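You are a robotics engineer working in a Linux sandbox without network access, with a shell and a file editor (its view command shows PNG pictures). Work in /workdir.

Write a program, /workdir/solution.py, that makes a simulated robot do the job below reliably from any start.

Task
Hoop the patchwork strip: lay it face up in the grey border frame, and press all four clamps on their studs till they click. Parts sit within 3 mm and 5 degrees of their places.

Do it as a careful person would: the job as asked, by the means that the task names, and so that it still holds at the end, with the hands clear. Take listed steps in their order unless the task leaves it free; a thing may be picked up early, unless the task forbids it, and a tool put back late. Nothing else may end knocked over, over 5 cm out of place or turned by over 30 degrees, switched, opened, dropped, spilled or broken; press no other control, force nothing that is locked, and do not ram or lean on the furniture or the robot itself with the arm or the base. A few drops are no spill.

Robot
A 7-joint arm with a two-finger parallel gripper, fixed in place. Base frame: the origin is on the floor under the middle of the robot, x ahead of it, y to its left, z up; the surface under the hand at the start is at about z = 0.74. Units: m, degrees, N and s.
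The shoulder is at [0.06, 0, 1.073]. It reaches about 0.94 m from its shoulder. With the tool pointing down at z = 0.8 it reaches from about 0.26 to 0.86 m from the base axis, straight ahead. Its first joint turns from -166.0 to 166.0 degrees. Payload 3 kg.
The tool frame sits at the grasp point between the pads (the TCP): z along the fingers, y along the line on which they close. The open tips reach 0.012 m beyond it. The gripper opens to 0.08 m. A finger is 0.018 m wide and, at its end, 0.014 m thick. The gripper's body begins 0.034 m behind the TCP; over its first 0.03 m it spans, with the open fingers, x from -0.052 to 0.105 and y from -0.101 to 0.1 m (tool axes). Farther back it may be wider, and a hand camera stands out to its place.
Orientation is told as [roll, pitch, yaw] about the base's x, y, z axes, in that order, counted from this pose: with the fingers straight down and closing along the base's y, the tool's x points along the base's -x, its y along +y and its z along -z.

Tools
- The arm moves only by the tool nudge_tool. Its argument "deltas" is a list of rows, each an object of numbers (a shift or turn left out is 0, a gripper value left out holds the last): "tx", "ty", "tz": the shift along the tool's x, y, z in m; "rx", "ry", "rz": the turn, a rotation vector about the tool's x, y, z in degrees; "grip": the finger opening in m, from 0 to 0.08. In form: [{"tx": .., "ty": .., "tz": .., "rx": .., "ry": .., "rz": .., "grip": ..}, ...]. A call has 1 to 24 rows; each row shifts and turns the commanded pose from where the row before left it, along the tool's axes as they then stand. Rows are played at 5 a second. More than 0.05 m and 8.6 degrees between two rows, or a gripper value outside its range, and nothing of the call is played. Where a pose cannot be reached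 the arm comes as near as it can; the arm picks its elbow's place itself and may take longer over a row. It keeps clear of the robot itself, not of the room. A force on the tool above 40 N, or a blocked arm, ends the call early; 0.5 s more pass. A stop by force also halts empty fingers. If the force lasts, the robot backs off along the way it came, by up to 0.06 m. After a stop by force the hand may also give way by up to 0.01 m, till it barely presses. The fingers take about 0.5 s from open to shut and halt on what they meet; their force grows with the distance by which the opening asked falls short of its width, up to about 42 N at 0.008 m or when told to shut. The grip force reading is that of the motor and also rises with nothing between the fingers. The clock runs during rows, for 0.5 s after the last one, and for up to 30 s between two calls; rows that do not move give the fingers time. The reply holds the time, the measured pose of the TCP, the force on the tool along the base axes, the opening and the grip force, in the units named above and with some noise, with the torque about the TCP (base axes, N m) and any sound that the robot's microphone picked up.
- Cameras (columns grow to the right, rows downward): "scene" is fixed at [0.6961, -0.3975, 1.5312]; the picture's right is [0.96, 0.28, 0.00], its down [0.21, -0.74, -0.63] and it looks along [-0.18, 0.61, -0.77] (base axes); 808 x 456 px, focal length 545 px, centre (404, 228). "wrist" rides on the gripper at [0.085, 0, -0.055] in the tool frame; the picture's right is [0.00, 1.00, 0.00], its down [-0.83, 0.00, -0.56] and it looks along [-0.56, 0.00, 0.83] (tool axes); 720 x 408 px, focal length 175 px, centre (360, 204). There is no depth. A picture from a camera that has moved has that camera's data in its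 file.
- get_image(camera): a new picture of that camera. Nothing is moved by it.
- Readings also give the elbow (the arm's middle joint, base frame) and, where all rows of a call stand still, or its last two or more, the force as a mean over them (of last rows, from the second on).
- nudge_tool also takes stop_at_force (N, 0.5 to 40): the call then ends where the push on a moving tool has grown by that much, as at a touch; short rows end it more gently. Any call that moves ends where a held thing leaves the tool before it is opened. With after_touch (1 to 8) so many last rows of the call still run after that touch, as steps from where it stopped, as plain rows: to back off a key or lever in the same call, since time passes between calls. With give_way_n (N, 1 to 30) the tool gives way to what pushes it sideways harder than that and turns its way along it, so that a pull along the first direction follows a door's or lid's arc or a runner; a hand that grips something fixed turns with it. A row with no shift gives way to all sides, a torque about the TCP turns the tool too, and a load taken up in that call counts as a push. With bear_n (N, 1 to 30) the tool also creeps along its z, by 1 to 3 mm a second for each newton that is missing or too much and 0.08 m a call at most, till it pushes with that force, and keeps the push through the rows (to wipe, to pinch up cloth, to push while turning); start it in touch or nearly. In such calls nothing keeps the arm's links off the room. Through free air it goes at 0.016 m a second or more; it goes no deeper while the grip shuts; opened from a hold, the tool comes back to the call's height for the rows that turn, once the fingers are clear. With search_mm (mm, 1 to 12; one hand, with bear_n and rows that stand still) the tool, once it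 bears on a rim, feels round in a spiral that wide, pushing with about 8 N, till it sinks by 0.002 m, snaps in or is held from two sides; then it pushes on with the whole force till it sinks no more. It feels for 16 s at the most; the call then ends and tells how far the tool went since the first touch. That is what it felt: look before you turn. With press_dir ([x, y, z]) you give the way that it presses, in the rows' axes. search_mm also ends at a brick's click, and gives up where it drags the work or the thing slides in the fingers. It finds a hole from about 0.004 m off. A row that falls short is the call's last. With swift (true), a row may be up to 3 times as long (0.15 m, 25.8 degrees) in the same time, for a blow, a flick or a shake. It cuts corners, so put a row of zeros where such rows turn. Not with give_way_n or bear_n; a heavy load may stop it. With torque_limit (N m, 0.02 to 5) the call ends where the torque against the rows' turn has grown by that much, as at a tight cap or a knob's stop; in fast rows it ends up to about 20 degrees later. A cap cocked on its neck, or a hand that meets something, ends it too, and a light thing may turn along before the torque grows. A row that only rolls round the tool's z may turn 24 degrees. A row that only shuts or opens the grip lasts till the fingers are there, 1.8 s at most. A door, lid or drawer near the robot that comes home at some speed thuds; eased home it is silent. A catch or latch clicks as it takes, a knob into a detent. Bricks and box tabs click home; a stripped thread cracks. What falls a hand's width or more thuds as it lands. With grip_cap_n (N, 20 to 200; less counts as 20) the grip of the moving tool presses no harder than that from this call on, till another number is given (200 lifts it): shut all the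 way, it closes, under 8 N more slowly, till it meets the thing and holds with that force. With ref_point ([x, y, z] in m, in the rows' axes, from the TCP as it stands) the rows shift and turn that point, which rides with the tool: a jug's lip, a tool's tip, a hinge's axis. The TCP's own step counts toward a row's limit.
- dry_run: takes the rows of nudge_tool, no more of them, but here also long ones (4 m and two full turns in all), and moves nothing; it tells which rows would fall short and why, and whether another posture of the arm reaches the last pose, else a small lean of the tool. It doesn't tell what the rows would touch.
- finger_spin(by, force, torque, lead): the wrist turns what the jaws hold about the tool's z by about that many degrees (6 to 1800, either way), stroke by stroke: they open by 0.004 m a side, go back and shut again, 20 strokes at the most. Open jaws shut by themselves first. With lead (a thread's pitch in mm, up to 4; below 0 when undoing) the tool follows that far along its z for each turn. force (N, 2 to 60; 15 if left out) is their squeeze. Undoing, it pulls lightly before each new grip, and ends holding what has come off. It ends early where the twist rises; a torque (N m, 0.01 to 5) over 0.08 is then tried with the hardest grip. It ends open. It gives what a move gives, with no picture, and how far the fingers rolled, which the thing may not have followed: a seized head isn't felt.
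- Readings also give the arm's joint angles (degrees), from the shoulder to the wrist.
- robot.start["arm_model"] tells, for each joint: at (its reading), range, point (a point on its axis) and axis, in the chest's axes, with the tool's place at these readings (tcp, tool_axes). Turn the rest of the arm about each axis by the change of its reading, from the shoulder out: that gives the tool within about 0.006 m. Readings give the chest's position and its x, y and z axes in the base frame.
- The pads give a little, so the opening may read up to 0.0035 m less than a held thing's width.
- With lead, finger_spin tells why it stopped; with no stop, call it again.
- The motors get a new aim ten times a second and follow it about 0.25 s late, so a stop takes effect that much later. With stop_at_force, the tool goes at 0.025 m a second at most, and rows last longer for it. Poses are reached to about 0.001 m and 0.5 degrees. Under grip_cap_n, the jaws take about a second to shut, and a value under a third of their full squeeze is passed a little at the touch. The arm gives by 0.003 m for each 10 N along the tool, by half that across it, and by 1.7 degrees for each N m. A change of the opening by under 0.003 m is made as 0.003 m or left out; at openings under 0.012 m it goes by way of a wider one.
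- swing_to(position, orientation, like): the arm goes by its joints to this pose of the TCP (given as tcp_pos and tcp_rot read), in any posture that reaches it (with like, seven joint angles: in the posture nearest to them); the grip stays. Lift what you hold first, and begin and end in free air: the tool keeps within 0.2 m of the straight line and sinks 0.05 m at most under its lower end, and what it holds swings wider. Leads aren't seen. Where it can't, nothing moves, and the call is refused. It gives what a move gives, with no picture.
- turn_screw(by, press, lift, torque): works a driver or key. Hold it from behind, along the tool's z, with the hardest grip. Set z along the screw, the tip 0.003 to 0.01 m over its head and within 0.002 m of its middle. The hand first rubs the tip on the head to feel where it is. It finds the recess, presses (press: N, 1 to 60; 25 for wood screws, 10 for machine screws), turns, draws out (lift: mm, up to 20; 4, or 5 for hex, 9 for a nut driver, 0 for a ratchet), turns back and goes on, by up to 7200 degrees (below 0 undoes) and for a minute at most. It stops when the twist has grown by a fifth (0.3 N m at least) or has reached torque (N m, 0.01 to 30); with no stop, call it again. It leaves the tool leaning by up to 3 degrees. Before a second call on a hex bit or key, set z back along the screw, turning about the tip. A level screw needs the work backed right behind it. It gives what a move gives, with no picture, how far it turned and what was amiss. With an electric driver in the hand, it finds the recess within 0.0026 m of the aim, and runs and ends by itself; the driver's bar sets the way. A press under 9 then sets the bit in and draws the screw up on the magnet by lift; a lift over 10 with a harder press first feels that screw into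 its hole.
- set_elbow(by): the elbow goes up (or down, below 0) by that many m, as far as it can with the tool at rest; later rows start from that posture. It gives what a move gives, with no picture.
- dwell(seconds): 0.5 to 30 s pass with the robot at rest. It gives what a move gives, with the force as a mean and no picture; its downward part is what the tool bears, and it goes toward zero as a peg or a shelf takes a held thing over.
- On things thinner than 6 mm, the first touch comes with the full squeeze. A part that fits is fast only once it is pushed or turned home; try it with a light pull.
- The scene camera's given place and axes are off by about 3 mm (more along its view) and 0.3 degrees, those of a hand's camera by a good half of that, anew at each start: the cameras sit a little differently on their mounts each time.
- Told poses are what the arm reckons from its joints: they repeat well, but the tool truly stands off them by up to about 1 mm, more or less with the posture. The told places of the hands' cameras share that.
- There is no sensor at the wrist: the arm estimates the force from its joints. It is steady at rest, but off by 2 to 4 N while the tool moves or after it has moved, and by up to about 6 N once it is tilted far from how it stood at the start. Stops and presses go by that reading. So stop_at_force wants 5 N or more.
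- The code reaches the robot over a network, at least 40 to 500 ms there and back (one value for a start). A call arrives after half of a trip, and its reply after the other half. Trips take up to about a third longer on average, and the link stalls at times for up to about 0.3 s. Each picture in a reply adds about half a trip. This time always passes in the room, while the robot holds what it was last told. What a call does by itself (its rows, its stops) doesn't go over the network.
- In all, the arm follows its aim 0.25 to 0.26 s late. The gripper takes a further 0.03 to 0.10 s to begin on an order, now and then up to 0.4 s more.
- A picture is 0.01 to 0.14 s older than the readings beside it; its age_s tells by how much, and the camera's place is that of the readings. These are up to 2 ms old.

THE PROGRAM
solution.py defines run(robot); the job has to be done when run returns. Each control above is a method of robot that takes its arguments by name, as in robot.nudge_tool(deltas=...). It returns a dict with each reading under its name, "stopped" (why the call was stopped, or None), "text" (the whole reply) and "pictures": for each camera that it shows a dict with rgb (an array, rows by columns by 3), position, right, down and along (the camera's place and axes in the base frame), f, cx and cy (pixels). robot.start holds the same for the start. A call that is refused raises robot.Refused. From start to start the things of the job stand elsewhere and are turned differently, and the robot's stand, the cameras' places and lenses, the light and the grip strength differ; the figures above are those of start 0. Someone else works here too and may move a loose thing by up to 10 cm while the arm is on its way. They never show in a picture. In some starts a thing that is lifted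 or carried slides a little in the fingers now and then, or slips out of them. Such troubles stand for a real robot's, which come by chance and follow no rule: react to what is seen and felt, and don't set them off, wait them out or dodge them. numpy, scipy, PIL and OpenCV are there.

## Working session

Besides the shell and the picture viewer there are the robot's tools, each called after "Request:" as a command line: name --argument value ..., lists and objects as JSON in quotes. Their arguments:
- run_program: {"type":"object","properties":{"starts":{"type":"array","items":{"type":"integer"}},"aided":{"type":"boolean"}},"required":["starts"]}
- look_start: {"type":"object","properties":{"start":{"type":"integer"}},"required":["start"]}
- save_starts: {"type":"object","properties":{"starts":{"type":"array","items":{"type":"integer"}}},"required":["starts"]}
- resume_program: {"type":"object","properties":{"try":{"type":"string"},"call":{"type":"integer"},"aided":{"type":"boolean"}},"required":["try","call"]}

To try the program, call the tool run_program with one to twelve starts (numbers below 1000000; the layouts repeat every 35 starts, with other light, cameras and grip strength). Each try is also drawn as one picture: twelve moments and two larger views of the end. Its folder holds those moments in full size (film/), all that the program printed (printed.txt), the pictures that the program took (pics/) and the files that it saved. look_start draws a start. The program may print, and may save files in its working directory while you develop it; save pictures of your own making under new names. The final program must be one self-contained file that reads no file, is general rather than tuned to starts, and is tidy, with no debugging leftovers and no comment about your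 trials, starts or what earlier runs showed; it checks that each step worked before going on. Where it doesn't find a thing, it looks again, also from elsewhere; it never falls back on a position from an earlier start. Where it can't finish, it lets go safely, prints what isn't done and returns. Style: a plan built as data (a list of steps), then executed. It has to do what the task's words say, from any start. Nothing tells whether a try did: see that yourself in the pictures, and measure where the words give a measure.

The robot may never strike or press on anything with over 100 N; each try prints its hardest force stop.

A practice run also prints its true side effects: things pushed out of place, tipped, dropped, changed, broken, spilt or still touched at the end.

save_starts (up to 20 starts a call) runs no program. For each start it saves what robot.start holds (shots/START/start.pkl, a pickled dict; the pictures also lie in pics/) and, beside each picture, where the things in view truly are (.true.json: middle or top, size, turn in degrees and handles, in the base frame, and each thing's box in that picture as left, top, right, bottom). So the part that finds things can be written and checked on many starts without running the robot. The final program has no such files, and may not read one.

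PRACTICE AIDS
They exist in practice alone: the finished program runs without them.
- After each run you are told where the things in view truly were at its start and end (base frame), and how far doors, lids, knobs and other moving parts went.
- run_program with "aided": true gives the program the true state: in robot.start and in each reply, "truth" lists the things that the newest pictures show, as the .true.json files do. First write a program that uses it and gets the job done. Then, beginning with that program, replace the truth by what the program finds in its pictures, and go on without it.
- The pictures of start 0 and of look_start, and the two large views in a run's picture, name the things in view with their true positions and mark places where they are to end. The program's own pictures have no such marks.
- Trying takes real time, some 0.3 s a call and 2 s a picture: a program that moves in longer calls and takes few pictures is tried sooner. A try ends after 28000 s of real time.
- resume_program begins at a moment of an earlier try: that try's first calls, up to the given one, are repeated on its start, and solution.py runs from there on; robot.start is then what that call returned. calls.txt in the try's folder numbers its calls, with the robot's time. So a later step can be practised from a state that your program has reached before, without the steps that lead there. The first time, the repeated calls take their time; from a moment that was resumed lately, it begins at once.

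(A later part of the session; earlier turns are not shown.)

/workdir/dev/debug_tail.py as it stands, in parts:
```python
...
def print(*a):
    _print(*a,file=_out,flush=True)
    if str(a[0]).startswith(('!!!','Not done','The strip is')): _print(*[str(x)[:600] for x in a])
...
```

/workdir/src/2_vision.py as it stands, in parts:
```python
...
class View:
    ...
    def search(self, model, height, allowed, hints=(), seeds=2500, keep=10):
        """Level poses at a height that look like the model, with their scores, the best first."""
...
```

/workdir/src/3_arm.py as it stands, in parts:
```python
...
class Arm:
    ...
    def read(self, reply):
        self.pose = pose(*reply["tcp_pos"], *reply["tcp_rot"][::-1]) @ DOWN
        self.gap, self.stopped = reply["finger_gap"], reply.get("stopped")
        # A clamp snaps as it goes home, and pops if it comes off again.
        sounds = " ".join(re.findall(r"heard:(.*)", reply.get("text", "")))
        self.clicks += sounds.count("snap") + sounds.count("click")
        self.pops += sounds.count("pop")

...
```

Request:
run_program --starts '[122,123,124,125,126,127,128,129,130,131,132,133]'

```text
start 122: the program ran to its end; ended at 259 s after 137 calls; force stops 0; side effects: none; picture: runs/051_start122/film.png
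truly, at the start (base frame, m): patchwork strip middle [0.753, 0.187, 0.766], turned -90.0 degrees; long frame clamp middle [0.682, 0.37, 0.747], turned 59.0 degrees; long frame clamp middle [0.409, 0.119, 0.747], turned -52.0 degrees; short frame clamp middle [0.517, 0.383, 0.747], turned -49.0 degrees; short frame clamp middle [0.82, 0.163, 0.747], turned -36.0 degrees; border frame middle [0.613, 0.187, 0.758], turned -90.0 degrees; thumb nut middle [0.58, -0.143, 0.762], turned -90.0 degrees; number ring middle [0.632, -0.143, 0.76], turned -90.0 degrees; tension spring middle [0.684, -0.143, 0.766], turned -90.0 degrees; parts board middle [0.658, -0.143, 0.752], turned 0.0 degrees; spring cup middle [0.736, -0.143, 0.76], turned -90.0 degrees
truly, at the end (base frame, m): patchwork strip middle [0.613, 0.188, 0.756], turned -90.0 degrees; long frame clamp middle [0.648, 0.187, 0.765], turned 90.0 degrees; long frame clamp middle [0.58, 0.187, 0.765], turned 90.0 degrees; short frame clamp middle [0.613, 0.274, 0.765], turned -89.0 degrees; short frame clamp middle [0.614, 0.101, 0.765], turned -90.0 degrees; border frame middle [0.614, 0.187, 0.758], turned -90.0 degrees; number ring middle [0.632, -0.143, 0.76], turned -90.0 degrees; thumb nut middle [0.58, -0.143, 0.762], turned -90.0 degrees; tension spring middle [0.684, -0.143, 0.766], turned -90.0 degrees; parts board middle [0.658, -0.143, 0.752], turned 0.0 degrees; spring cup middle [0.736, -0.143, 0.76], turned -90.0 degrees; tensioner block middle [0.648, -0.283, 0.788], turned -90.0 degrees
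!!! clicks 4 pops 0 searches 0 smooth 0 aside 2 drag 0 tip-press 0 turned 0
The strip is hooped.

start 123: the program ran to its end; ended at 331 s after 174 calls; force stops 0; side effects: none; picture: runs/051_start123/film.png
truly, at the start (base frame, m): patchwork strip middle [0.753, -0.113, 0.766], turned -90.0 degrees; long frame clamp middle [0.846, 0.075, 0.747], turned 83.0 degrees; long frame clamp middle [0.741, -0.31, 0.747], turned 70.0 degrees; short frame clamp middle [0.529, 0.041, 0.747], turned 137.0 degrees; short frame clamp middle [0.672, -0.264, 0.747], turned -95.0 degrees
truly, at the end (base frame, m): patchwork strip middle [0.613, -0.112, 0.756], turned -90.0 degrees; long frame clamp middle [0.579, -0.113, 0.765], turned 90.0 degrees; long frame clamp middle [0.647, -0.113, 0.765], turned 90.0 degrees; short frame clamp middle [0.614, -0.199, 0.765], turned 89.0 degrees; short frame clamp middle [0.613, -0.026, 0.765], turned -90.0 degrees; border frame middle [0.613, -0.113, 0.758], turned -90.0 degrees; thumb nut middle [0.58, -0.443, 0.762], turned -90.0 degrees; number ring middle [0.632, -0.443, 0.76], turned -90.0 degrees; tension spring middle [0.684, -0.443, 0.766], turned -90.0 degrees; parts board middle [0.658, -0.443, 0.752], turned 0.0 degrees; spring cup middle [0.736, -0.443, 0.76], turned -90.0 degrees; tensioner block middle [0.648, -0.583, 0.788], turned -90.0 degrees
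!!!!! 102.4 the arm was stopped: stopped in row 6: the held thing left the tool; the commanded pose is now the measured one
!!!!! 127.7 the arm was stopped: stopped in row 5: the held thing left the tool; the commanded pose is now the measured one
!!!!! 144.6 the arm was stopped: stopped in row 4: the held thing left the tool; the commanded pose is now the measured one
!!!!! 270.3 the fingers did not close on the short clamp
!!! clicks 4 pops 0 searches 3 smooth 2 aside 0 drag 0 tip-press 0 turned 0
The strip is hooped.

start 124: the program ran to its end; ended at 262 s after 133 calls; force stops 0; side effects: none; picture: runs/051_start124/film.png
truly, at the start (base frame, m): patchwork strip middle [0.753, 0.337, 0.766], turned -90.0 degrees; long frame clamp middle [0.835, 0.413, 0.747], turned -116.0 degrees; long frame clamp middle [0.715, 0.137, 0.747], turned 59.0 degrees; short frame clamp middle [0.646, 0.529, 0.747], turned -26.0 degrees; short frame clamp middle [0.528, 0.133, 0.747], turned 37.0 degrees; border frame middle [0.613, 0.337, 0.758], turned -90.0 degrees
truly, at the end (base frame, m): patchwork strip middle [0.614, 0.337, 0.756], turned -90.0 degrees; long frame clamp middle [0.579, 0.337, 0.765], turned -90.0 degrees; long frame clamp middle [0.647, 0.337, 0.765], turned 90.0 degrees; short frame clamp middle [0.614, 0.424, 0.765], turned -90.0 degrees; short frame clamp middle [0.613, 0.251, 0.765], turned 89.0 degrees; border frame middle [0.613, 0.337, 0.758], turned -90.0 degrees; number ring middle [0.632, 0.007, 0.76], turned -90.0 degrees; thumb nut middle [0.58, 0.007, 0.762], turned -90.0 degrees; tension spring middle [0.684, 0.007, 0.766], turned -90.0 degrees; parts board middle [0.658, 0.007, 0.752], turned 0.0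 degrees; spring cup middle [0.736, 0.007, 0.76], turned -90.0 degrees; tensioner block middle [0.648, -0.133, 0.788], turned -90.0 degrees
!!!!! 47.1 the arm was stopped: stopped in row 9: the held thing left the tool; the commanded pose is now the measured one
!!! clicks 4 pops 0 searches 1 smooth 0 aside 1 drag 0 tip-press 0 turned 0
The strip is hooped.

start 125: the program ran to its end; ended at 230 s after 110 calls; force stops 0; side effects: none; picture: runs/051_start125/film.png
truly, at the start (base frame, m): patchwork strip middle [0.753, 0.387, 0.766], turned -90.0 degrees; long frame clamp middle [0.425, 0.6, 0.747], turned 126.0 degrees; long frame clamp middle [0.499, 0.197, 0.747], turned -17.0 degrees; short frame clamp middle [0.587, 0.612, 0.747], turned 126.0 degrees; short frame clamp middle [0.672, 0.165, 0.747], turned -87.0 degrees
truly, at the end (base frame, m): patchwork strip middle [0.614, 0.387, 0.756], turned -90.0 degrees; long frame clamp middle [0.58, 0.387, 0.765], turned 90.0 degrees; long frame clamp middle [0.648, 0.387, 0.765], turned -90.0 degrees; short frame clamp middle [0.614, 0.474, 0.765], turned 90.0 degrees; short frame clamp middle [0.614, 0.301, 0.765], turned -91.0 degrees; border frame middle [0.614, 0.387, 0.758], turned -90.0 degrees; number ring middle [0.632, 0.057, 0.76], turned -90.0 degrees; thumb nut middle [0.58, 0.057, 0.762], turned -90.0 degrees; tension spring middle [0.684, 0.057, 0.766], turned -90.0 degrees; parts board middle [0.658, 0.057, 0.752], turned 0.0 degrees; spring cup middle [0.736, 0.057, 0.76], turned -90.0 degrees; tensioner block middle [0.648, -0.083, 0.788], turned -90.0 degrees
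!!! clicks 4 pops 0 searches 0 smooth 0 aside 0 drag 0 tip-press 0 turned 0
The strip is hooped.

start 126: the program ran to its end; ended at 559 s after 251 calls; force stops 1, the hardest at 45 N; side effects: none; picture: runs/051_start126/film.png
truly, at the start (base frame, m): patchwork strip middle [0.753, 0.187, 0.766], turned -90.0 degrees; long frame clamp middle [0.697, -0.033, 0.747], turned -106.0 degrees; long frame clamp middle [0.501, -0.032, 0.747], turned 50.0 degrees; short frame clamp middle [0.68, 0.45, 0.747], turned 8.0 degrees; short frame clamp middle [0.844, 0.033, 0.747], turned 126.0 degrees; border frame middle [0.613, 0.187, 0.758], turned -90.0 degrees
truly, at the end (base frame, m): patchwork strip middle [0.614, 0.188, 0.756], turned -90.0 degrees; long frame clamp middle [0.648, 0.188, 0.765], turned -90.0 degrees; long frame clamp middle [0.58, 0.188, 0.765], turned -90.0 degrees; short frame clamp middle [0.614, 0.274, 0.765], turned -90.0 degrees; short frame clamp middle [0.613, 0.101, 0.765], turned 90.0 degrees; border frame middle [0.614, 0.188, 0.758], turned -90.0 degrees; number ring middle [0.632, -0.143, 0.76], turned -90.0 degrees; thumb nut middle [0.58, -0.143, 0.762], turned -90.0 degrees; tension spring middle [0.684, -0.143, 0.766], turned -90.0 degrees; parts board middle [0.658, -0.143, 0.752], turned 0.0 degrees; spring cup middle [0.736, -0.143, 0.76], turned -90.0 degrees; tensioner block middle [0.648, -0.283, 0.788], turned -90.0 degrees
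!!!!! 143.8 the arm was stopped: stopped in row 6: the held thing left the tool; the commanded pose is now the measured one
!!!!! 418.2 the long clamp did not click
!!! clicks 4 pops 0 searches 1 smooth 2 aside 4 drag 0 tip-press 0 turned 2
The strip is hooped.

start 127: the program ran to its end; ended at 215 s after 122 calls; force stops 0; side effects: none; picture: runs/051_start127/film.png
truly, at the start (base frame, m): patchwork strip middle [0.753, -0.013, 0.766], turned -90.0 degrees; long frame clamp middle [0.911, 0.075, 0.747], turned -66.0 degrees; long frame clamp middle [0.515, -0.238, 0.747], turned 178.0 degrees; short frame clamp middle [0.762, 0.192, 0.747], turned -60.0 degrees; short frame clamp middle [0.746, -0.187, 0.747], turned -47.0 degrees; border frame middle [0.613, -0.013, 0.758], turned -90.0 degrees
truly, at the end (base frame, m): patchwork strip middle [0.613, -0.013, 0.756], turned -90.0 degrees; long frame clamp middle [0.579, -0.014, 0.765], turned -90.0 degrees; long frame clamp middle [0.647, -0.014, 0.765], turned -90.0 degrees; short frame clamp middle [0.613, -0.1, 0.765], turned -90.0 degrees; short frame clamp middle [0.613, 0.073, 0.765], turned -90.0 degrees; border frame middle [0.613, -0.014, 0.758], turned -90.0 degrees; number ring middle [0.632, -0.343, 0.76], turned -90.0 degrees; thumb nut middle [0.58, -0.343, 0.762], turned -90.0 degrees; tension spring middle [0.684, -0.343, 0.766], turned -90.0 degrees; parts board middle [0.658, -0.343, 0.752], turned 0.0 degrees; spring cup middle [0.736, -0.343, 0.76], turned -90.0 degrees; tensioner block middle [0.648, -0.483, 0.788], turned -90.0 degrees
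!!! clicks 4 pops 0 searches 1 smooth 0 aside 1 drag 0 tip-press 0 turned 0
The strip is hooped.

start 128: the program ran to its end; ended at 708 s after 376 calls; force stops 1, the hardest at 41 N; side effects: none; picture: runs/051_start128/film.png
truly, at the start (base frame, m): patchwork strip middle [0.753, -0.113, 0.766], turned -90.0 degrees; long frame clamp middle [0.818, 0.131, 0.747], turned 151.0 degrees; long frame clamp middle [0.44, -0.259, 0.747], turned -69.0 degrees; short frame clamp middle [0.6, 0.045, 0.747], turned 163.0 degrees; short frame clamp middle [0.728, -0.342, 0.747], turned 91.0 degrees; thumb nut middle [0.58, -0.443, 0.762], turned -90.0 degrees
truly, at the end (base frame, m): patchwork strip middle [0.635, 0.047, 0.759], turned -64.0 degrees; long frame clamp middle [0.605, 0.034, 0.772], turned 116.0 degrees; long frame clamp middle [0.666, 0.063, 0.764], turned -64.0 degrees; short frame clamp middle [0.615, 0.089, 0.772], turned 99.0 degrees; short frame clamp middle [0.674, -0.029, 0.773], turned 115.0 degrees; thumb nut middle [0.58, -0.443, 0.762], turned -90.0 degrees; number ring middle [0.632, -0.443, 0.76], turned -90.0 degrees; tension spring middle [0.684, -0.443, 0.766], turned -90.0 degrees; parts board middle [0.658, -0.443, 0.752], turned 0.0 degrees; spring cup middle [0.736, -0.443, 0.76], turned -90.0 degrees; tensioner block middle [0.648, -0.583, 0.788], turned -90.0 degrees
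!!!!! 217.6 to be done again: press on the left short clamp
!!!!! 291.7 the fingers did not close on the short clamp on its end
!!!!! 309.8 the fingers did not close on the short clamp on its end
!!!!! 404.0 the short clamp did not find its studs
!!!!! 435.8 the arm was stopped: stopped in row 4: the force on the tool passed its limit at 41 N (the readings are from after the stop); the commanded pose is now the measured one
!!!!! 452.3 the strip is not where it was
!!!!! 529.3 the short clamp is not where it was
!!!!! 555.2 no strip is to be seen
!!!!! 577.8 no strip is to be seen
!!!!! 597.9 no strip is to be seen
!!!!! 618.1 no strip is to be seen
!!!!! 639.6 no strip is to be seen
!!!!! 662.2 no strip is to be seen
!!!!! 682.3 no strip is to be seen
!!!!! 703.3 no strip is to be seen
!!! clicks 4 pops 1 searches 4 smooth 0 aside 3 drag 0 tip-press 0 turned 0
Not done: lay the strip in the frame; press on the far long clamp; press on the near long clamp; press on the left short clamp; press on the right short clamp; see that everything is still in place

start 129: the program ran to its end; ended at 216 s after 126 calls; force stops 0; side effects: none; picture: runs/051_start129/film.png
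truly, at the start (base frame, m): patchwork strip middle [0.803, 0.287, 0.766], turned -90.0 degrees; long frame clamp middle [0.518, 0.399, 0.747], turned 168.0 degrees; long frame clamp middle [0.497, 0.125, 0.747], turned -171.0 degrees; short frame clamp middle [0.57, 0.303, 0.747], turned 160.0 degrees; short frame clamp middle [0.801, 0.098, 0.747], turned -101.0 degrees; thumb nut middle [0.63, -0.043, 0.762], turned -90.0 degrees; number ring middle [0.682, -0.043, 0.76], turned -90.0 degrees; tensioner block middle [0.698, -0.183, 0.788], turned -90.0 degrees; tension spring middle [0.734, -0.043, 0.766], turned -90.0 degrees; parts board middle [0.708, -0.043, 0.752], turned 0.0 degrees; spring cup middle [0.786, -0.043, 0.76], turned -90.0 degrees; scrap tray middle [0.648, -0.333, 0.749], turned -90.0 degrees; rusty disc middle [0.808, -0.193, 0.742], turned -90.0 degrees; spare disc holder middle [0.768, -0.323, 0.752], turned -90.0 degrees
truly, at the end (base frame, m): patchwork strip middle [0.663, 0.287, 0.756], turned -90.0 degrees; long frame clamp middle [0.697, 0.287, 0.765], turned 90.0 degrees; long frame clamp middle [0.629, 0.287, 0.765], turned -90.0 degrees; short frame clamp middle [0.663, 0.373, 0.765], turned 90.0 degrees; short frame clamp middle [0.663, 0.2, 0.765], turned -90.0 degrees; border frame middle [0.663, 0.287, 0.758], turned -90.0 degrees; number ring middle [0.682, -0.043, 0.76], turned -90.0 degrees; thumb nut middle [0.63, -0.043, 0.762], turned -90.0 degrees; tension spring middle [0.734, -0.043, 0.766], turned -90.0 degrees; parts board middle [0.708, -0.043, 0.752], turned 0.0 degrees; spring cup middle [0.786, -0.043, 0.76], turned -90.0 degrees; tensioner block middle [0.698, -0.183, 0.788], turned -90.0 degrees
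!!! clicks 4 pops 0 searches 0 smooth 2 aside 0 drag 0 tip-press 0 turned 0
The strip is hooped.

start 130: the program ran to its end; ended at 290 s after 133 calls; force stops 0; side effects: none; picture: runs/051_start130/film.png
truly, at the start (base frame, m): patchwork strip middle [0.803, 0.287, 0.766], turned -90.0 degrees; long frame clamp middle [0.572, 0.463, 0.747], turned -166.0 degrees; long frame clamp middle [0.559, 0.118, 0.747], turned -41.0 degrees; short frame clamp middle [0.553, 0.37, 0.747], turned 5.0 degrees; short frame clamp middle [0.903, 0.146, 0.747], turned 97.0 degrees; thumb nut middle [0.63, -0.043, 0.762], turned -90.0 degrees; number ring middle [0.682, -0.043, 0.76], turned -90.0 degrees; tension spring middle [0.734, -0.043, 0.766], turned -90.0 degrees; parts board middle [0.708, -0.043, 0.752], turned 0.0 degrees; tensioner block middle [0.698, -0.183, 0.788], turned -90.0 degrees; spring cup middle [0.786, -0.043, 0.76], turned -90.0 degrees
truly, at the end (base frame, m): patchwork strip middle [0.664, 0.287, 0.756], turned -90.0 degrees; long frame clamp middle [0.63, 0.287, 0.765], turned 90.0 degrees; long frame clamp middle [0.698, 0.287, 0.765], turned -90.0 degrees; short frame clamp middle [0.663, 0.373, 0.765], turned -90.0 degrees; short frame clamp middle [0.664, 0.2, 0.765], turned 91.0 degrees; border frame middle [0.664, 0.287, 0.758], turned -90.0 degrees; number ring middle [0.682, -0.043, 0.76], turned -90.0 degrees; thumb nut middle [0.63, -0.043, 0.762], turned -90.0 degrees; tension spring middle [0.734, -0.043, 0.766], turned -90.0 degrees; parts board middle [0.708, -0.043, 0.752], turned 0.0 degrees; spring cup middle [0.786, -0.043, 0.76], turned -90.0 degrees; tensioner block middle [0.698, -0.183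, 0.788], turned -90.0 degrees
!!!!! 178.1 the fingers did not close on the short clamp
!!! clicks 4 pops 0 searches 1 smooth 0 aside 1 drag 0 tip-press 0 turned 0
The strip is hooped.

start 131: the program ran to its end; ended at 216 s after 113 calls; force stops 0; side effects: none; picture: runs/051_start131/film.png
truly, at the start (base frame, m): patchwork strip middle [0.753, 0.087, 0.766], turned -90.0 degrees; long frame clamp middle [0.493, 0.202, 0.747], turned 78.0 degrees; long frame clamp middle [0.506, 0.022, 0.747], turned 78.0 degrees; short frame clamp middle [0.791, 0.298, 0.747], turned -74.0 degrees; short frame clamp middle [0.472, -0.173, 0.747], turned 171.0 degrees; border frame middle [0.613, 0.087, 0.758], turned -90.0 degrees
truly, at the end (base frame, m): patchwork strip middle [0.612, 0.087, 0.756], turned -90.0 degrees; long frame clamp middle [0.579, 0.087, 0.765], turned 90.0 degrees; long frame clamp middle [0.647, 0.087, 0.765], turned 90.0 degrees; short frame clamp middle [0.613, 0.173, 0.765], turned -91.0 degrees; short frame clamp middle [0.612, 0.001, 0.765], turned -91.0 degrees; border frame middle [0.613, 0.087, 0.758], turned -90.0 degrees; number ring middle [0.632, -0.243, 0.76], turned -90.0 degrees; thumb nut middle [0.58, -0.243, 0.762], turned -90.0 degrees; tension spring middle [0.684, -0.243, 0.766], turned -90.0 degrees; parts board middle [0.658, -0.243, 0.752], turned 0.0 degrees; spring cup middle [0.736, -0.243, 0.76], turned -90.0 degrees; tensioner block middle [0.648, -0.383, 0.788], turned -90.0 degrees
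!!! clicks 4 pops 0 searches 0 smooth 0 aside 0 drag 0 tip-press 0 turned 0
The strip is hooped.

start 132: the program ran to its end; ended at 258 s after 133 calls; force stops 0; side effects: none; picture: runs/051_start132/film.png
truly, at the start (base frame, m): patchwork strip middle [0.753, 0.187, 0.766], turned -90.0 degrees; long frame clamp middle [0.615, 0.383, 0.747], turned -3.0 degrees; long frame clamp middle [0.475, 0.115, 0.747], turned -46.0 degrees; short frame clamp middle [0.543, 0.485, 0.747], turned -8.0 degrees; short frame clamp middle [0.618, 0.031, 0.747], turned 104.0 degrees; border frame middle [0.613, 0.187, 0.758], turned -90.0 degrees; thumb nut middle [0.58, -0.143, 0.762], turned -90.0 degrees; number ring middle [0.632, -0.143, 0.76], turned -90.0 degrees
truly, at the end (base frame, m): patchwork strip middle [0.613, 0.187, 0.756], turned -90.0 degrees; long frame clamp middle [0.647, 0.187, 0.765], turned -91.0 degrees; long frame clamp middle [0.579, 0.188, 0.765], turned -90.0 degrees; short frame clamp middle [0.612, 0.101, 0.765], turned -91.0 degrees; short frame clamp middle [0.613, 0.274, 0.765], turned 90.0 degrees; border frame middle [0.613, 0.187, 0.758], turned -90.0 degrees; number ring middle [0.632, -0.143, 0.76], turned -90.0 degrees; thumb nut middle [0.58, -0.143, 0.762], turned -90.0 degrees; tension spring middle [0.684, -0.143, 0.766], turned -90.0 degrees; parts board middle [0.658, -0.143, 0.752], turned 0.0 degrees; spring cup middle [0.736, -0.143, 0.76], turned -90.0 degrees; tensioner block middle [0.648, -0.283, 0.788], turned -90.0 degrees
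!!! clicks 4 pops 0 searches 1 smooth 1 aside 1 drag 0 tip-press 0 turned 0
The strip is hooped.

start 133: the program ran to its end; ended at 279 s after 155 calls; force stops 0; side effects: none; picture: runs/051_start133/film.png
truly, at the start (base frame, m): patchwork strip middle [0.753, 0.087, 0.766], turned -90.0 degrees; long frame clamp middle [0.567, 0.336, 0.747], turned -172.0 degrees; long frame clamp middle [0.58, -0.066, 0.747], turned -167.0 degrees; short frame clamp middle [0.468, 0.114, 0.747], turned 74.0 degrees; short frame clamp middle [0.834, 0.059, 0.747], turned 164.0 degrees; thumb nut middle [0.58, -0.243, 0.762], turned -90.0 degrees; number ring middle [0.632, -0.243, 0.76], turned -90.0 degrees; parts board middle [0.658, -0.243, 0.752], turned 0.0 degrees; tension spring middle [0.684, -0.243, 0.766], turned -90.0 degrees
truly, at the end (base frame, m): patchwork strip middle [0.613, 0.087, 0.756], turned -90.0 degrees; long frame clamp middle [0.58, 0.088, 0.765], turned 90.0 degrees; long frame clamp middle [0.648, 0.087, 0.765], turned -90.0 degrees; short frame clamp middle [0.614, 0.174, 0.765], turned 90.0 degrees; short frame clamp middle [0.613, 0.001, 0.765], turned 90.0 degrees; border frame middle [0.614, 0.087, 0.758], turned -90.0 degrees; number ring middle [0.632, -0.243, 0.76], turned -90.0 degrees; thumb nut middle [0.58, -0.243, 0.762], turned -90.0 degrees; tension spring middle [0.684, -0.243, 0.766], turned -90.0 degrees; parts board middle [0.658, -0.243, 0.752], turned 0.0 degrees; spring cup middle [0.736, -0.243, 0.76], turned -90.0 degrees; tensioner block middle [0.648, -0.383, 0.788], turned -90.0 degrees
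!!!!! 66.1 the arm was stopped: stopped in row 6: the held thing left the tool; the commanded pose is now the measured one
!!!!! 117.3 the arm was stopped: stopped in row 6: the held thing left the tool; the commanded pose is now the measured one
!!!!! 136.2 the arm was stopped: stopped in row 7: the held thing left the tool; the commanded pose is now the measured one
!!! clicks 4 pops 0 searches 0 smooth 0 aside 1 drag 0 tip-press 0 turned 0
The strip is hooped.
```

```bash
cd /workdir; f=runs/051_start128/log.txt; n=$(grep -n "===== press on the left short" $f | head -1 | cut -d: -f1); m=$(grep -n "!!!!! 309.8" $f | cut -d: -f1); sed -n "$n,${m}p" $f | grep -v " search \|examine/judged\|hover/\|rise/move" | sed 's/ J\[[^]]*\]~[-0-9]*//' | cut -c1-210
```

```text
===== press on the left short clamp
   grasp c1.0 room-3.5 off0 z3.0 lean0 sl0 w42/54 stretch 0.492
131.4 views_from/travel/move/follow n12  [0.5799, -0.0469, 0.8311] [-0.2, -0.5, 75.2] e[-0.1, -0.1, -0.0]/0.5 F[0.9, -1.0, -0.9] g0.054/0.1 
   MEASURED short clamp (-157.7,-12.6,-11.0) y-16.7 t0.1
   grasp c0.0 room6.0 off0 z3.0 lean0 sl0 w22/34 stretch 0.468
   MEASURED short clamp (-157.8,-12.9,-11.1) y163.1 t0.1
   grasp c0.0 room5.9 off0 z3.0 lean0 sl0 w22/34 stretch 0.468
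145.7 bring/pick/lower/follow n22 [8] [0.6005, 0.0454, 0.7552] [-0.1, -0.1, 73.3] e[0.1, 0.3, 0.3]/0.3 F[0.0, -1.4, -1.6] g0.034/0.0 
146.9 clamp/bring/pick/grip n2 [60] [0.6005, 0.0454, 0.7552] [-0.1, -0.1, 73.3] e[0.1, 0.3, 0.3]/0.3 F[-0.3, -1.6, -1.6] g0.021/45.9 
   pic21 bring/pick/lift/measure_held short clamp (600.5,46.2,783.6) y73.2 t0.6 sup 0.94 moved [1.4, 0.5, -1.2, -0.1, -0.4, -0.1]
152.1 line_up/travel/move/follow n12  [0.6132, -0.0256, 0.7944] [-0.1, 0.3, 0.1] e[0.3, 0.4, -0.1]/0.3 F[0.3, 0.3, -1.7] g0.021/46.2 
   pic22 clamp/bring/line_up/measure_held short clamp (612.9,-25.2,782.2) y0.0 t0.3 sup 1.00 moved [-1.3, 0.4, -2.7, -0.2, 0.0, -0.1]
   pic22 clamp/bring/line_up/measure_frame frame (613.6,-112.4,757.9) y-90.2 t0.0 sup 0.85 moved [-0.3, 0.5, -0.1, 0.0, 0.0, -0.1]
153.8 bring/line_up/move/follow n4  [0.6144, -0.0259, 0.7887] [0.4, 0.3, 0.2] e[0.3, -0.1, -0.4]/0.4 F[1.3, -0.4, 0.8] g0.021/46.6 
157.8 clamp/set_on_studs/lower/follow n21 [16] [0.6151, -0.026, 0.7779] [0.4, 0.3, 0.1] e[1.0, -0.2, 12.8]/0.3 F[0.3, -0.6, 1.4] g0.021/46.4 TOUCH17
160.6 press_held/press/lower/follow n22 [26] [0.6147, -0.0262, 0.7766] [0.2, 0.2, 0.1] e[0.6, -0.4, 27.3]/0.3 F[0.3, -3.0, 0.6] g0.021/46.2 heard: snap | TOUCH11
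161.6 clamp/press_held/release/grip n2 [200] [0.6147, -0.0258, 0.7764] [0.2, 0.2, 0.1] e[0.6, 0.0, -0.2]/0.3 F[-2.3, -1.7, -0.5] g0.03/0.2 
164.9 inspect/travel/move/follow n3  [0.614, -0.0257, 0.829] [0.2, 0.2, 0.1] e[0.1, -0.3, -0.9]/0.4 F[-0.1, -1.6, -2.3] g0.03/0.0 
   pic23 clamp/press_lying/inspect short clamp (613.9,-25.4,764.6) y0.0 t0.9 sup 0.99 moved [0.0, -0.1, -0.3, 0.6, -0.7, 0.2]
   pic23 clamp/press_lying/inspect/measure_frame frame (613.4,-111.9,757.9) y-90.2 t0.1 sup 0.93 moved [-0.8, 0.3, -0.1, 0.0, 0.1, -0.1]
   INSPECT short clamp [0.14, -0.5, -0.33, 0.6, -0.68, 0.24]
===== press on the right short clamp
   grasp c0.0 room6.0 off0 z3.0 lean0 sl0 w22/34 stretch 0.672
   MEASURED short clamp (228.5,115.5,-11.1) y-89.2 t0.1
   grasp c0.0 room5.9 off0 z3.0 lean0 sl0 w22/34 stretch 0.671
176.1 bring/pick/lower/follow n21 [8] [0.7286, -0.3413, 0.754] [0.0, -0.2, 0.7] e[0.4, 0.1, -0.9]/0.1 F[-0.7, -0.7, -0.1] g0.034/0.1 
177.3 clamp/bring/pick/grip n2 [60] [0.7286, -0.3413, 0.754] [0.0, -0.2, 0.7] e[0.4, 0.1, -0.9]/0.1 F[-0.5, -0.9, -0.1] g0.0211/45.8 
   pic25 bring/pick/lift/measure_held short clamp (728.8,-341.1,784.4) y-179.4 t0.8 sup 1.00 moved [-0.9, -0.4, -0.4, -0.1, 0.8, -0.1]
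182.7 line_up/travel/move/follow n7  [0.6131, -0.1991, 0.7921] [-0.1, 0.5, 0.0] e[0.5, 0.2, -0.4]/0.2 F[0.3, -0.2, -0.1] g0.0211/46.1 
   pic26 clamp/bring/line_up/measure_held short clamp (613.6,-198.8,784.7) y179.8 t0.5 sup 0.97 moved [-0.0, -0.3, 0.1, -0.1, 0.4, -0.2]
   pic26 clamp/bring/line_up/measure_frame frame (615.4,-113.1,758.2) y-91.4 t0.1 sup 0.92 moved [0.4, 2.3, 0.2, 0.0, 0.1, -1.3]
184.5 bring/line_up/move/follow n4  [0.613, -0.2004, 0.7838] [0.0, 1.0, -0.8] e[0.1, -0.0, -0.8]/0.3 F[0.0, -1.9, 0.7] g0.0211/46.1 
187.4 clamp/set_on_studs/lower/follow n21 [16] [0.6136, -0.2009, 0.7801] [0.1, 0.8, -0.9] e[0.7, -0.5, 19.5]/0.4 F[-0.9, 1.8, 2.5] g0.0211/46.3 TOUCH11
192.3 set_on_studs/feel_for_fit/bear/follow n6 [12, 4] [0.6123, -0.199, 0.7721] [-0.1, 0.7, -0.9] e[-0.6, 1.4, -8.0]/0.4 F[-0.1, -0.7, 1.0] g0.0211/45.7 the tool went since the first touch: [-0.0016, 0.002, -0.
195.1 press_held/press/lower/follow n22 [26] [0.6135, -0.1998, 0.7709] [-0.3, 0.0, -0.7] e[1.2, -0.8, 27.4]/0.8 F[-1.4, -0.4, 2.4] g0.0211/45.8 heard: snap | TOUCH11
196.3 clamp/press_held/release/grip n2 [200] [0.6126, -0.1995, 0.7708] [-0.2, 0.6, -1.0] e[0.3, -0.5, -0.1]/0.2 F[1.4, -1.5, 3.1] g0.0302/0.1 
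199.6 inspect/travel/move/follow n3  [0.6133, -0.2001, 0.83] [0.2, 0.1, -1.4] e[0.0, -0.0, -0.2]/0.2 F[-2.5, -0.4, -1.3] g0.0302/0.0 
   pic27 clamp/press_lying/inspect short clamp (614.2,-199.0,764.2) y-1.1 t0.4 sup 1.00 moved [0.9, 1.1, -1.0, -0.1, -0.3, 0.3]
   pic27 clamp/press_lying/inspect/measure_frame frame (613.9,-112.5,758.1) y-90.2 t0.0 sup 1.00 moved [-0.2, 0.8, 0.1, -0.0, 0.0, -0.1]
   INSPECT short clamp [0.61, 0.57, -0.94, -0.08, -0.34, -0.88]
===== see that everything is still in place
203.4 inspect/travel/move/follow n14  [0.6143, -0.1125, 0.8214] [-0.1, 0.1, 90.0] e[0.4, 0.0, -0.2]/0.3 F[-0.1, -3.2, 0.4] g0.0302/0.1 
   pic28 review/inspect strip (613.8,-112.6,756.7) y-89.9 t0.2 sup 1.00 moved [0.1, -0.1, 0.1, -0.1, 0.1, 0.3]
   pic28 review/inspect/measure_frame frame (613.8,-112.9,758.1) y-90.1 t0.0 sup 1.00 moved [0.2, 0.7, 0.1, 0.0, -0.0, 0.0]
   INSPECT strip [-0.27, 0.0, 0.07, -0.13, 0.11, 0.19]
205.1 inspect/travel/move/follow n3  [0.6481, -0.1135, 0.8297] [-0.1, 0.1, 90.0] e[-0.2, -0.6, -0.4]/0.2 F[-0.9, 0.1, -1.4] g0.0302/0.1 
   pic29 review/inspect long clamp (647.6,-112.2,764.4) y-90.2 t1.8 sup 1.00 moved [-0.7, -0.7, -0.7, -1.7, 0.6, -0.2]
   pic29 review/inspect/measure_frame frame (613.8,-112.9,758.3) y-90.2 t0.0 sup 1.00 moved [0.2, 0.7, 0.3, -0.0, 0.0, -0.1]
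   INSPECT long clamp [-0.81, -0.69, -0.93, -1.66, 0.64, -0.04]
207.1 inspect/travel/move/follow n4  [0.5796, -0.1133, 0.8303] [-0.2, 0.1, 90.0] e[0.3, -0.5, 0.0]/0.3 F[-0.7, -1.1, 0.8] g0.0302/0.1 
   pic30 review/inspect long clamp (579.4,-112.3,764.3) y-90.2 t1.5 sup 1.00 moved [-0.5, 0.1, -1.0, -1.4, 0.4, -0.0]
   pic30 review/inspect/measure_frame frame (613.5,-113.1,758.1) y-90.2 t0.0 sup 1.00 moved [0.4, 0.4, 0.1, 0.0, -0.0, -0.1]
   INSPECT long clamp [-0.67, 0.45, -0.8, -1.44, 0.45, -0.02]
210.9 inspect/travel/move/follow n14  [0.6141, -0.0265, 0.8301] [0.2, -0.1, 179.7] e[0.4, -0.4, 0.0]/0.3 F[0.5, -0.8, 0.8] g0.0302/0.1 
   pic31 review/inspect short clamp (613.8,-26.1,764.9) y-0.1 t0.8 sup 0.92 moved [0.1, 0.0, -0.2, -0.6, -0.5, 0.0]
   pic31 review/inspect/measure_frame frame (610.9,-112.8,757.9) y-90.1 t0.0 sup 0.70 moved [0.2, -2.2, -0.1, 0.0, -0.0, -0.0]
   INSPECT short clamp [2.7, -0.22, 0.04, -0.57, -0.53, 0.0]
216.4 inspect/travel/move/follow n22  [0.6118, -0.1924, 0.8301] [0.0, -0.1, 7.6] e[0.9, -0.1, 0.2]/0.1 F[-0.1, -0.7, -1.0] g0.0302/0.0 
217.6 inspect/travel/move/follow n3  [0.6114, -0.1998, 0.83] [-0.1, 0.0, -0.2] e[0.7, 0.0, 0.1]/0.1 F[0.9, -1.7, -2.2] g0.0302/0.0 
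   pic32 review/inspect short clamp (614.2,-199.2,763.8) y-1.0 t0.8 sup 1.00 moved [3.5, 0.6, -1.0, 0.1, -0.8, -0.9]
   pic32 review/inspect/measure_frame frame (613.6,-112.7,758.1) y-90.2 t0.0 sup 0.70 moved [0.0, 0.5, 0.1, -0.0, 0.0, -0.1]
   INSPECT short clamp [0.88, 0.53, -1.22, 0.13, -0.83, -0.87]
!!!!! 217.6 to be done again: press on the left short clamp
see that everything is still in place: to be done again: press on the left short clamp
===== see that the frame is clear
219.7 clear_frame/travel/move/follow n5  [0.614, -0.1129, 0.8384] [-0.1, -0.1, -0.2] e[0.4, -0.2, 0.3]/0.1 F[1.0, -1.4, -1.2] g0.0302/0.1 
   grasp c0.0 room5.7 off0 z3.0 lean0 sl0 w22/34 stretch 0.476
   MEASURED short clamp (-86.6,1.0,6.9) y89.9 t0.0
   grasp c0.0 room5.9 off0 z3.0 lean0 sl0 w22/34 stretch 0.476
230.2 clear_frame/pick/lower/follow n22 [8] [0.614, -0.0268, 0.773] [-0.1, 0.0, -0.2] e[-0.2, -0.7, 0.1]/0.1 F[0.2, -1.4, 0.3] g0.0342/0.0 
231.4 clear_frame/pick/grip n2 [60] [0.614, -0.0269, 0.7731] [-0.1, -0.1, -0.2] e[-0.2, -0.8, 0.2]/0.2 F[0.7, -1.4, 0.4] g0.021/46.3 
   pic35 clear_frame/pick/lift/measure_held short clamp (613.7,-25.5,785.0) y-0.3 t0.6 sup 0.95 moved [-0.7, 0.7, 0.2, 0.0, -0.6, -0.1]
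237.0 put_down/travel/move/follow n5  [0.6143, 0.087, 0.7928] [-0.2, 0.6, 10.2] e[0.2, 0.3, -0.2]/0.3 F[0.3, -1.2, -3.1] g0.021/45.7 
238.6 set_aside/put_down/lower/follow n17 [6] [0.6152, 0.0867, 0.7804] [-0.5, 0.3, 10.1] e[1.1, -0.0, 28.4]/0.5 F[0.7, -1.2, -1.3] g0.021/46.2 TOUCH5
239.6 set_aside/put_down/release/grip n2 [200] [0.6143, 0.0867, 0.7803] [0.1, 0.7, 10.2] e[0.2, -0.0, -0.1]/0.3 F[0.1, -1.7, 1.8] g0.03/0.0 
===== press on the left short clamp
   grasp c0.0 room6.0 off0 z3.0 lean0 sl0 w22/34 stretch 0.485
   MEASURED short clamp on its end (-195.3,-10.2,6.5) y10.0 t31.9
   grasp c5.0 room5.7 off0 z33.1 lean20 sl0 w14/26 stretch 0.426
   MEASURED short clamp on its side (-196.3,1.6,-2.0) y-78.4 t15.3
   grasp c0.8 room5.6 off-6 z3.0 lean0 sl0 w14/26 stretch 0.453
   MEASURED short clamp on its end (-204.3,-9.9,5.9) y-169.1 t35.4
   grasp c7.0 room5.7 off0 z34.5 lean30 sl0 w14/26 stretch 0.447
   MEASURED short clamp on its side (-197.4,4.3,1.3) y-76.6 t27.9
   grasp c4.0 room5.7 off0 z6.1 lean20 sl0 w14/26 stretch 0.464
   MEASURED short clamp on its end (-195.0,-8.8,4.9) y10.6 t33.2
   grasp c5.0 room5.6 off0 z33.1 lean20 sl0 w14/26 stretch 0.424
289.2 bring/pick/lower/follow n22 [8] [0.5949, 0.0832, 0.785] [-7.0, -12.4, 11.9] e[-0.3, -0.1, 0.3]/0.1 F[-1.0, -0.1, -1.6] g0.026/0.0 
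290.5 clamp/bring/pick/grip n2 [60] [0.5948, 0.0832, 0.785] [-7.0, -12.4, 11.9] e[-0.4, -0.1, 0.3]/0.1 F[-0.5, 0.3, -1.4] g0.0/35.7 
291.7 clamp/bring/pick/grip n2 [200] [0.5949, 0.0832, 0.785] [-7.0, -12.4, 11.9] e[-0.3, -0.1, 0.3]/0.1 F[0.0, 0.3, -1.2] g0.026/0.1 
!!!!! 291.7 the fingers did not close on the short clamp on its end
press on the left short clamp: the fingers did not close on the short clamp on its end
===== press on the left short clamp
   grasp c5.0 room5.6 off0 z33.1 lean20 sl0 w14/26 stretch 0.424
   MEASURED short clamp on its end (-195.8,-5.6,7.2) y-166.0 t25.4
   grasp c5.0 room5.8 off0 z33.1 lean20 sl0 w14/26 stretch 0.449
307.4 bring/pick/lower/follow n21 [8] [0.6009, 0.0837, 0.7873] [-3.5, -5.2, 14.4] e[-0.4, 0.8, -0.7]/0.3 F[-0.4, -2.1, 1.0] g0.026/0.1 
308.6 clamp/bring/pick/grip n2 [60] [0.6009, 0.0836, 0.7873] [-3.5, -5.2, 14.4] e[-0.4, 0.7, -0.7]/0.3 F[-0.6, -2.1, 1.1] g0.0/34.9 
309.8 clamp/bring/pick/grip n2 [200] [0.6009, 0.0836, 0.7873] [-3.5, -5.2, 14.3] e[-0.4, 0.7, -0.7]/0.2 F[-0.6, -2.2, 1.0] g0.026/0.1 
!!!!! 309.8 the fingers did not close on the short clamp on its end
```

View /workdir/runs/051_start128/film.png

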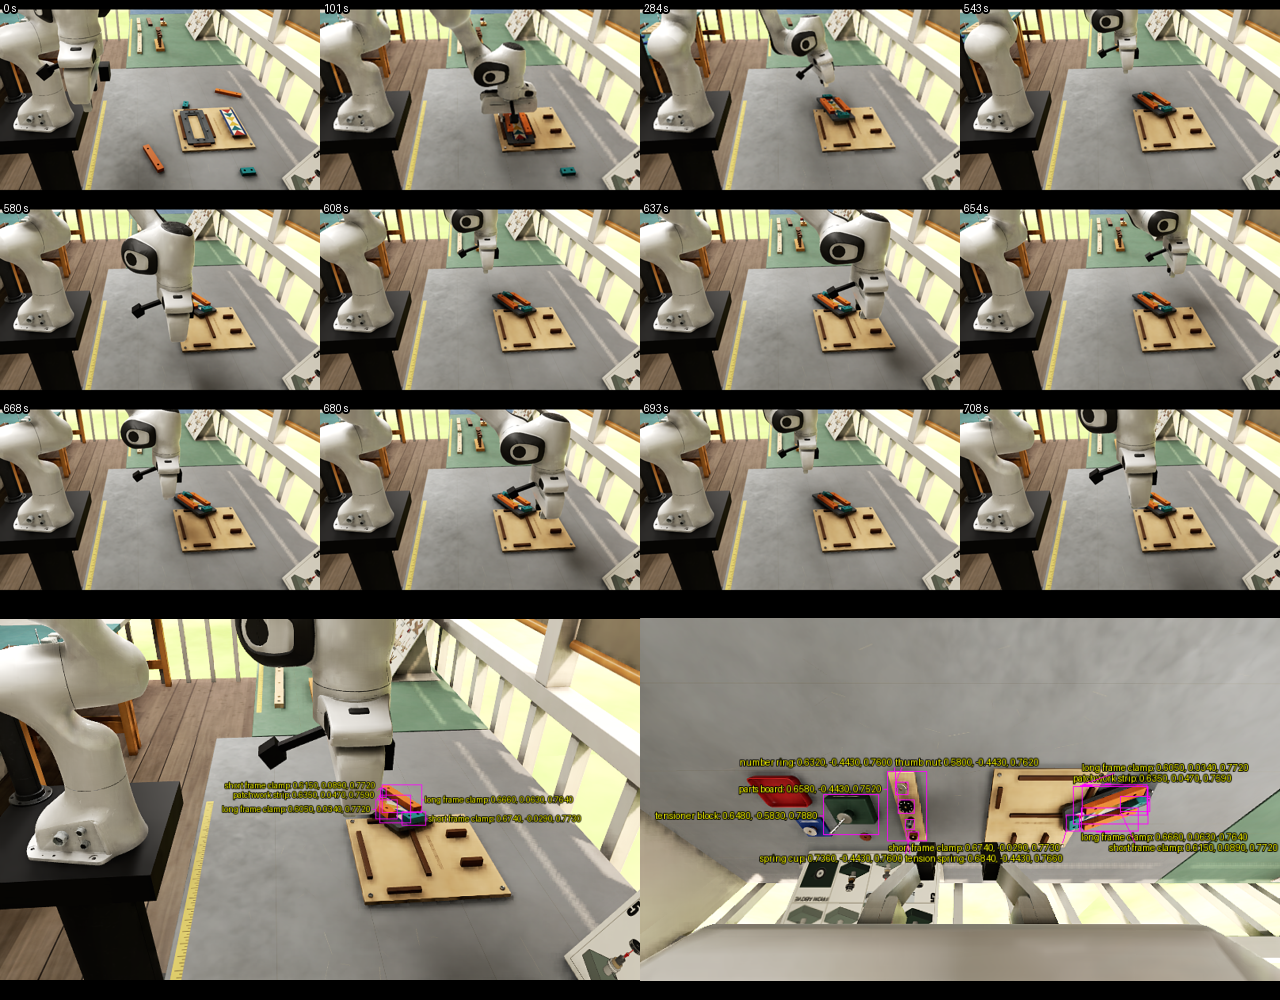

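```bash
cd /workdir; python - <<'E'
import glob,re,collections,numpy as np
np.set_printoptions(precision=2,suppress=True,linewidth=160)
I=collections.defaultdict(list); F=collections.defaultdict(list)
for d in sorted(glob.glob('runs/03[07]*')+glob.glob('runs/04[01]*')+glob.glob('runs/05[01]*')):
    try: L=open(d+'/log.txt').read().split('\n')
    except: continue
    if any('heard' in l and 'pop' in l for l in L) and '128' not in d: continue
    step=''
    for l in L:
        if l.startswith('!!!!! 217.6'): break
        if l.startswith('====='): step=l[6:]
        m=re.match(r'   INSPECT (strip|long clamp|short clamp) (\[.*\])',l)
        if m and ('see that every' in step or m.group(1)!='strip'): I[m.group(1),'review' if 'every' in step else 'own'].append(eval(m.group(2)))
        m=re.search(r'/(\w+)/measure_frame frame .* sup ([\d.]+) moved (\[.*\])',l)
        if m: F[step[:28],m.group(1)].append([float(m.group(2))]+eval(m.group(3)))
for k,v in I.items():
    v=np.array(v); print(k,len(v),'\n  min',v.min(0),'\n  max',v.max(0))
for k,v in F.items():
    v=np.array(v); r=np.hypot(v[:,1],v[:,2])
    print(k,len(v),'sup',np.percentile(v[:,0],[0,10,50]),'shift',np.percentile(r,[50,90,100]),'yaw',np.percentile(abs(v[:,6]),[50,90,100]))
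E
```

```text
('long clamp', 'own') 120 
  min [-1.66 -1.4  -1.4  -4.25 -2.09 -0.94] 
  max [1.16 0.75 3.79 1.62 0.8  1.31]
('short clamp', 'own') 111 
  min [-1.6  -0.84 -1.59 -1.18 -0.84 -1.78] 
  max [1.66 1.36 0.28 3.25 0.73 1.12]
('strip', 'review') 46 
  min [-0.84 -0.85 -0.72 -0.59 -0.38 -0.38] 
  max [0.63 1.24 0.36 1.3  0.34 0.58]
('long clamp', 'review') 91 
  min [-0.98 -0.82 -1.26 -1.66 -0.03 -0.61] 
  max [-0.25  0.84 -0.05  2.3   0.81  0.29]
('short clamp', 'review') 92 
  min [-1.42 -1.1  -1.41 -1.22 -1.12 -2.58] 
  max [2.7  1.4  0.17 1.39 0.66 1.2 ]
('lay the strip in the frame', 'line_up') 54 sup [0.64 0.71 0.82] shift [0.32 0.61 0.81] yaw [0.1 0.4 0.5]
('lay the strip in the frame', 'inspect') 72 sup [0.65 0.72 0.8 ] shift [0.62 1.   1.3 ] yaw [0.  0.1 0.7]
('press on the far long clamp', 'line_up') 58 sup [0.53 0.59 0.66] shift [0.62 1.2  1.5 ] yaw [0.1 0.5 0.7]
('press on the far long clamp', 'inspect') 61 sup [0.28 0.6  0.74] shift [0.81 1.56 2.27] yaw [0.1 0.4 1.1]
('press on the near long clamp', 'line_up') 62 sup [0.2  0.75 0.8 ] shift [0.9  1.5  3.82] yaw [0.1 0.4 1.5]
('press on the near long clamp', 'inspect') 59 sup [0.39 0.81 0.87] shift [0.89 1.2  2.44] yaw [0.1 0.3 1. ]
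('press on the left short clam', 'line_up') 55 sup [0.55 0.69 0.83] shift [0.85 1.26 3.32] yaw [0.1 0.3 0.9]
('press on the left short clam', 'inspect') 56 sup [0.71 0.77 0.92] shift [0.85 1.29 1.72] yaw [0.1  0.35 0.7 ]
('press on the right short cla', 'line_up') 55 sup [0.41 0.79 0.92] shift [1.36 2.49 3.51] yaw [1.  1.3 1.8]
('press on the right short cla', 'inspect') 55 sup [0.59 0.74 0.97] shift [0.7  1.07 1.62] yaw [0.2  1.06 1.4 ]
('see that everything is still', 'inspect') 229 sup [0.59 0.74 0.95] shift [0.73 1.35 2.72] yaw [0.2 0.8 1.4]
```

```bash
cd /workdir; grep -h -B7 -A3 "INSPECT long clamp.* 3.79" runs/0[345]*/log.txt | sed 's/ J\[[^]]*\]~[-0-9]*//' | cut -c1-190; python - <<'E'
import glob,re,collections
C=collections.Counter()
for d in sorted(glob.glob('runs/03[07]*')+glob.glob('runs/04[01]*')+glob.glob('runs/05[01]*')):
    try: L=open(d+'/log.txt').read().split('\n')
    except: continue
    for l in L:
        if l.startswith('====='): step=l[6:]
        if 'feel_for_fit' in l: C[step,'search']+=1
        if 'set_on_studs/lower' in l and 'TOUCH' in l: C[step,'all']+=1
for k in sorted(C): print(k,C[k])
E
```

```text
   pic29 measure/locate/examine/judged long clamp on its side (699.6,278.9,793.6) y-90.2 t22.8 sup 0.75 moved [-2.0, 2.1, 4.2, -11.9, -8.9, -0.1]
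   pic29 measure/locate/examine/judged long clamp on its side (699.6,279.2,792.9) y89.9 t22.4 sup 0.76 moved [3.3, -2.5, 4.4, 12.1, 9.7, -0.1]
   pic29 measure/locate/examine/judged long clamp on its side (699.2,282.4,797.1) y-89.6 t17.6 sup 0.56 moved [1.9, 2.0, 4.0, -10.0, -0.3, -0.9]
   MEASURED long clamp (-0.9,33.9,8.2) y-178.4 t0.0
239.9 inspect/travel/move/follow n3  [0.698, 0.2884, 0.8311] [-0.1, -0.3, 90.2] e[0.4, 0.1, 0.7]/0.3 F[0.3, 1.3, -0.9] g0.0342/0.0 
   pic30 clamp/inspect long clamp (696.4,287.3,769.1) y-88.5 t4.5 sup 1.00 moved [1.0, -1.2, 3.8, -4.2, -1.7, 1.2]
   pic30 clamp/inspect/measure_frame frame (661.5,286.5,758.4) y-88.9 t0.0 sup 0.38 moved [1.1, -1.3, 0.4, -0.0, 0.0, 1.1]
   INSPECT long clamp [0.97, -1.23, 3.79, -4.22, -1.69, 1.24]
!!!!! 239.9 the long clamp is not on its studs
press on the far long clamp: the long clamp is not on its studs
===== press on the near long clamp
('press on the far long clamp', 'all') 59
('press on the far long clamp', 'search') 9
('press on the left short clamp', 'all') 61
('press on the left short clamp', 'search') 26
('press on the near long clamp', 'all') 61
('press on the near long clamp', 'search') 4
('press on the right short clamp', 'all') 56
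('press on the right short clamp', 'search') 26
```

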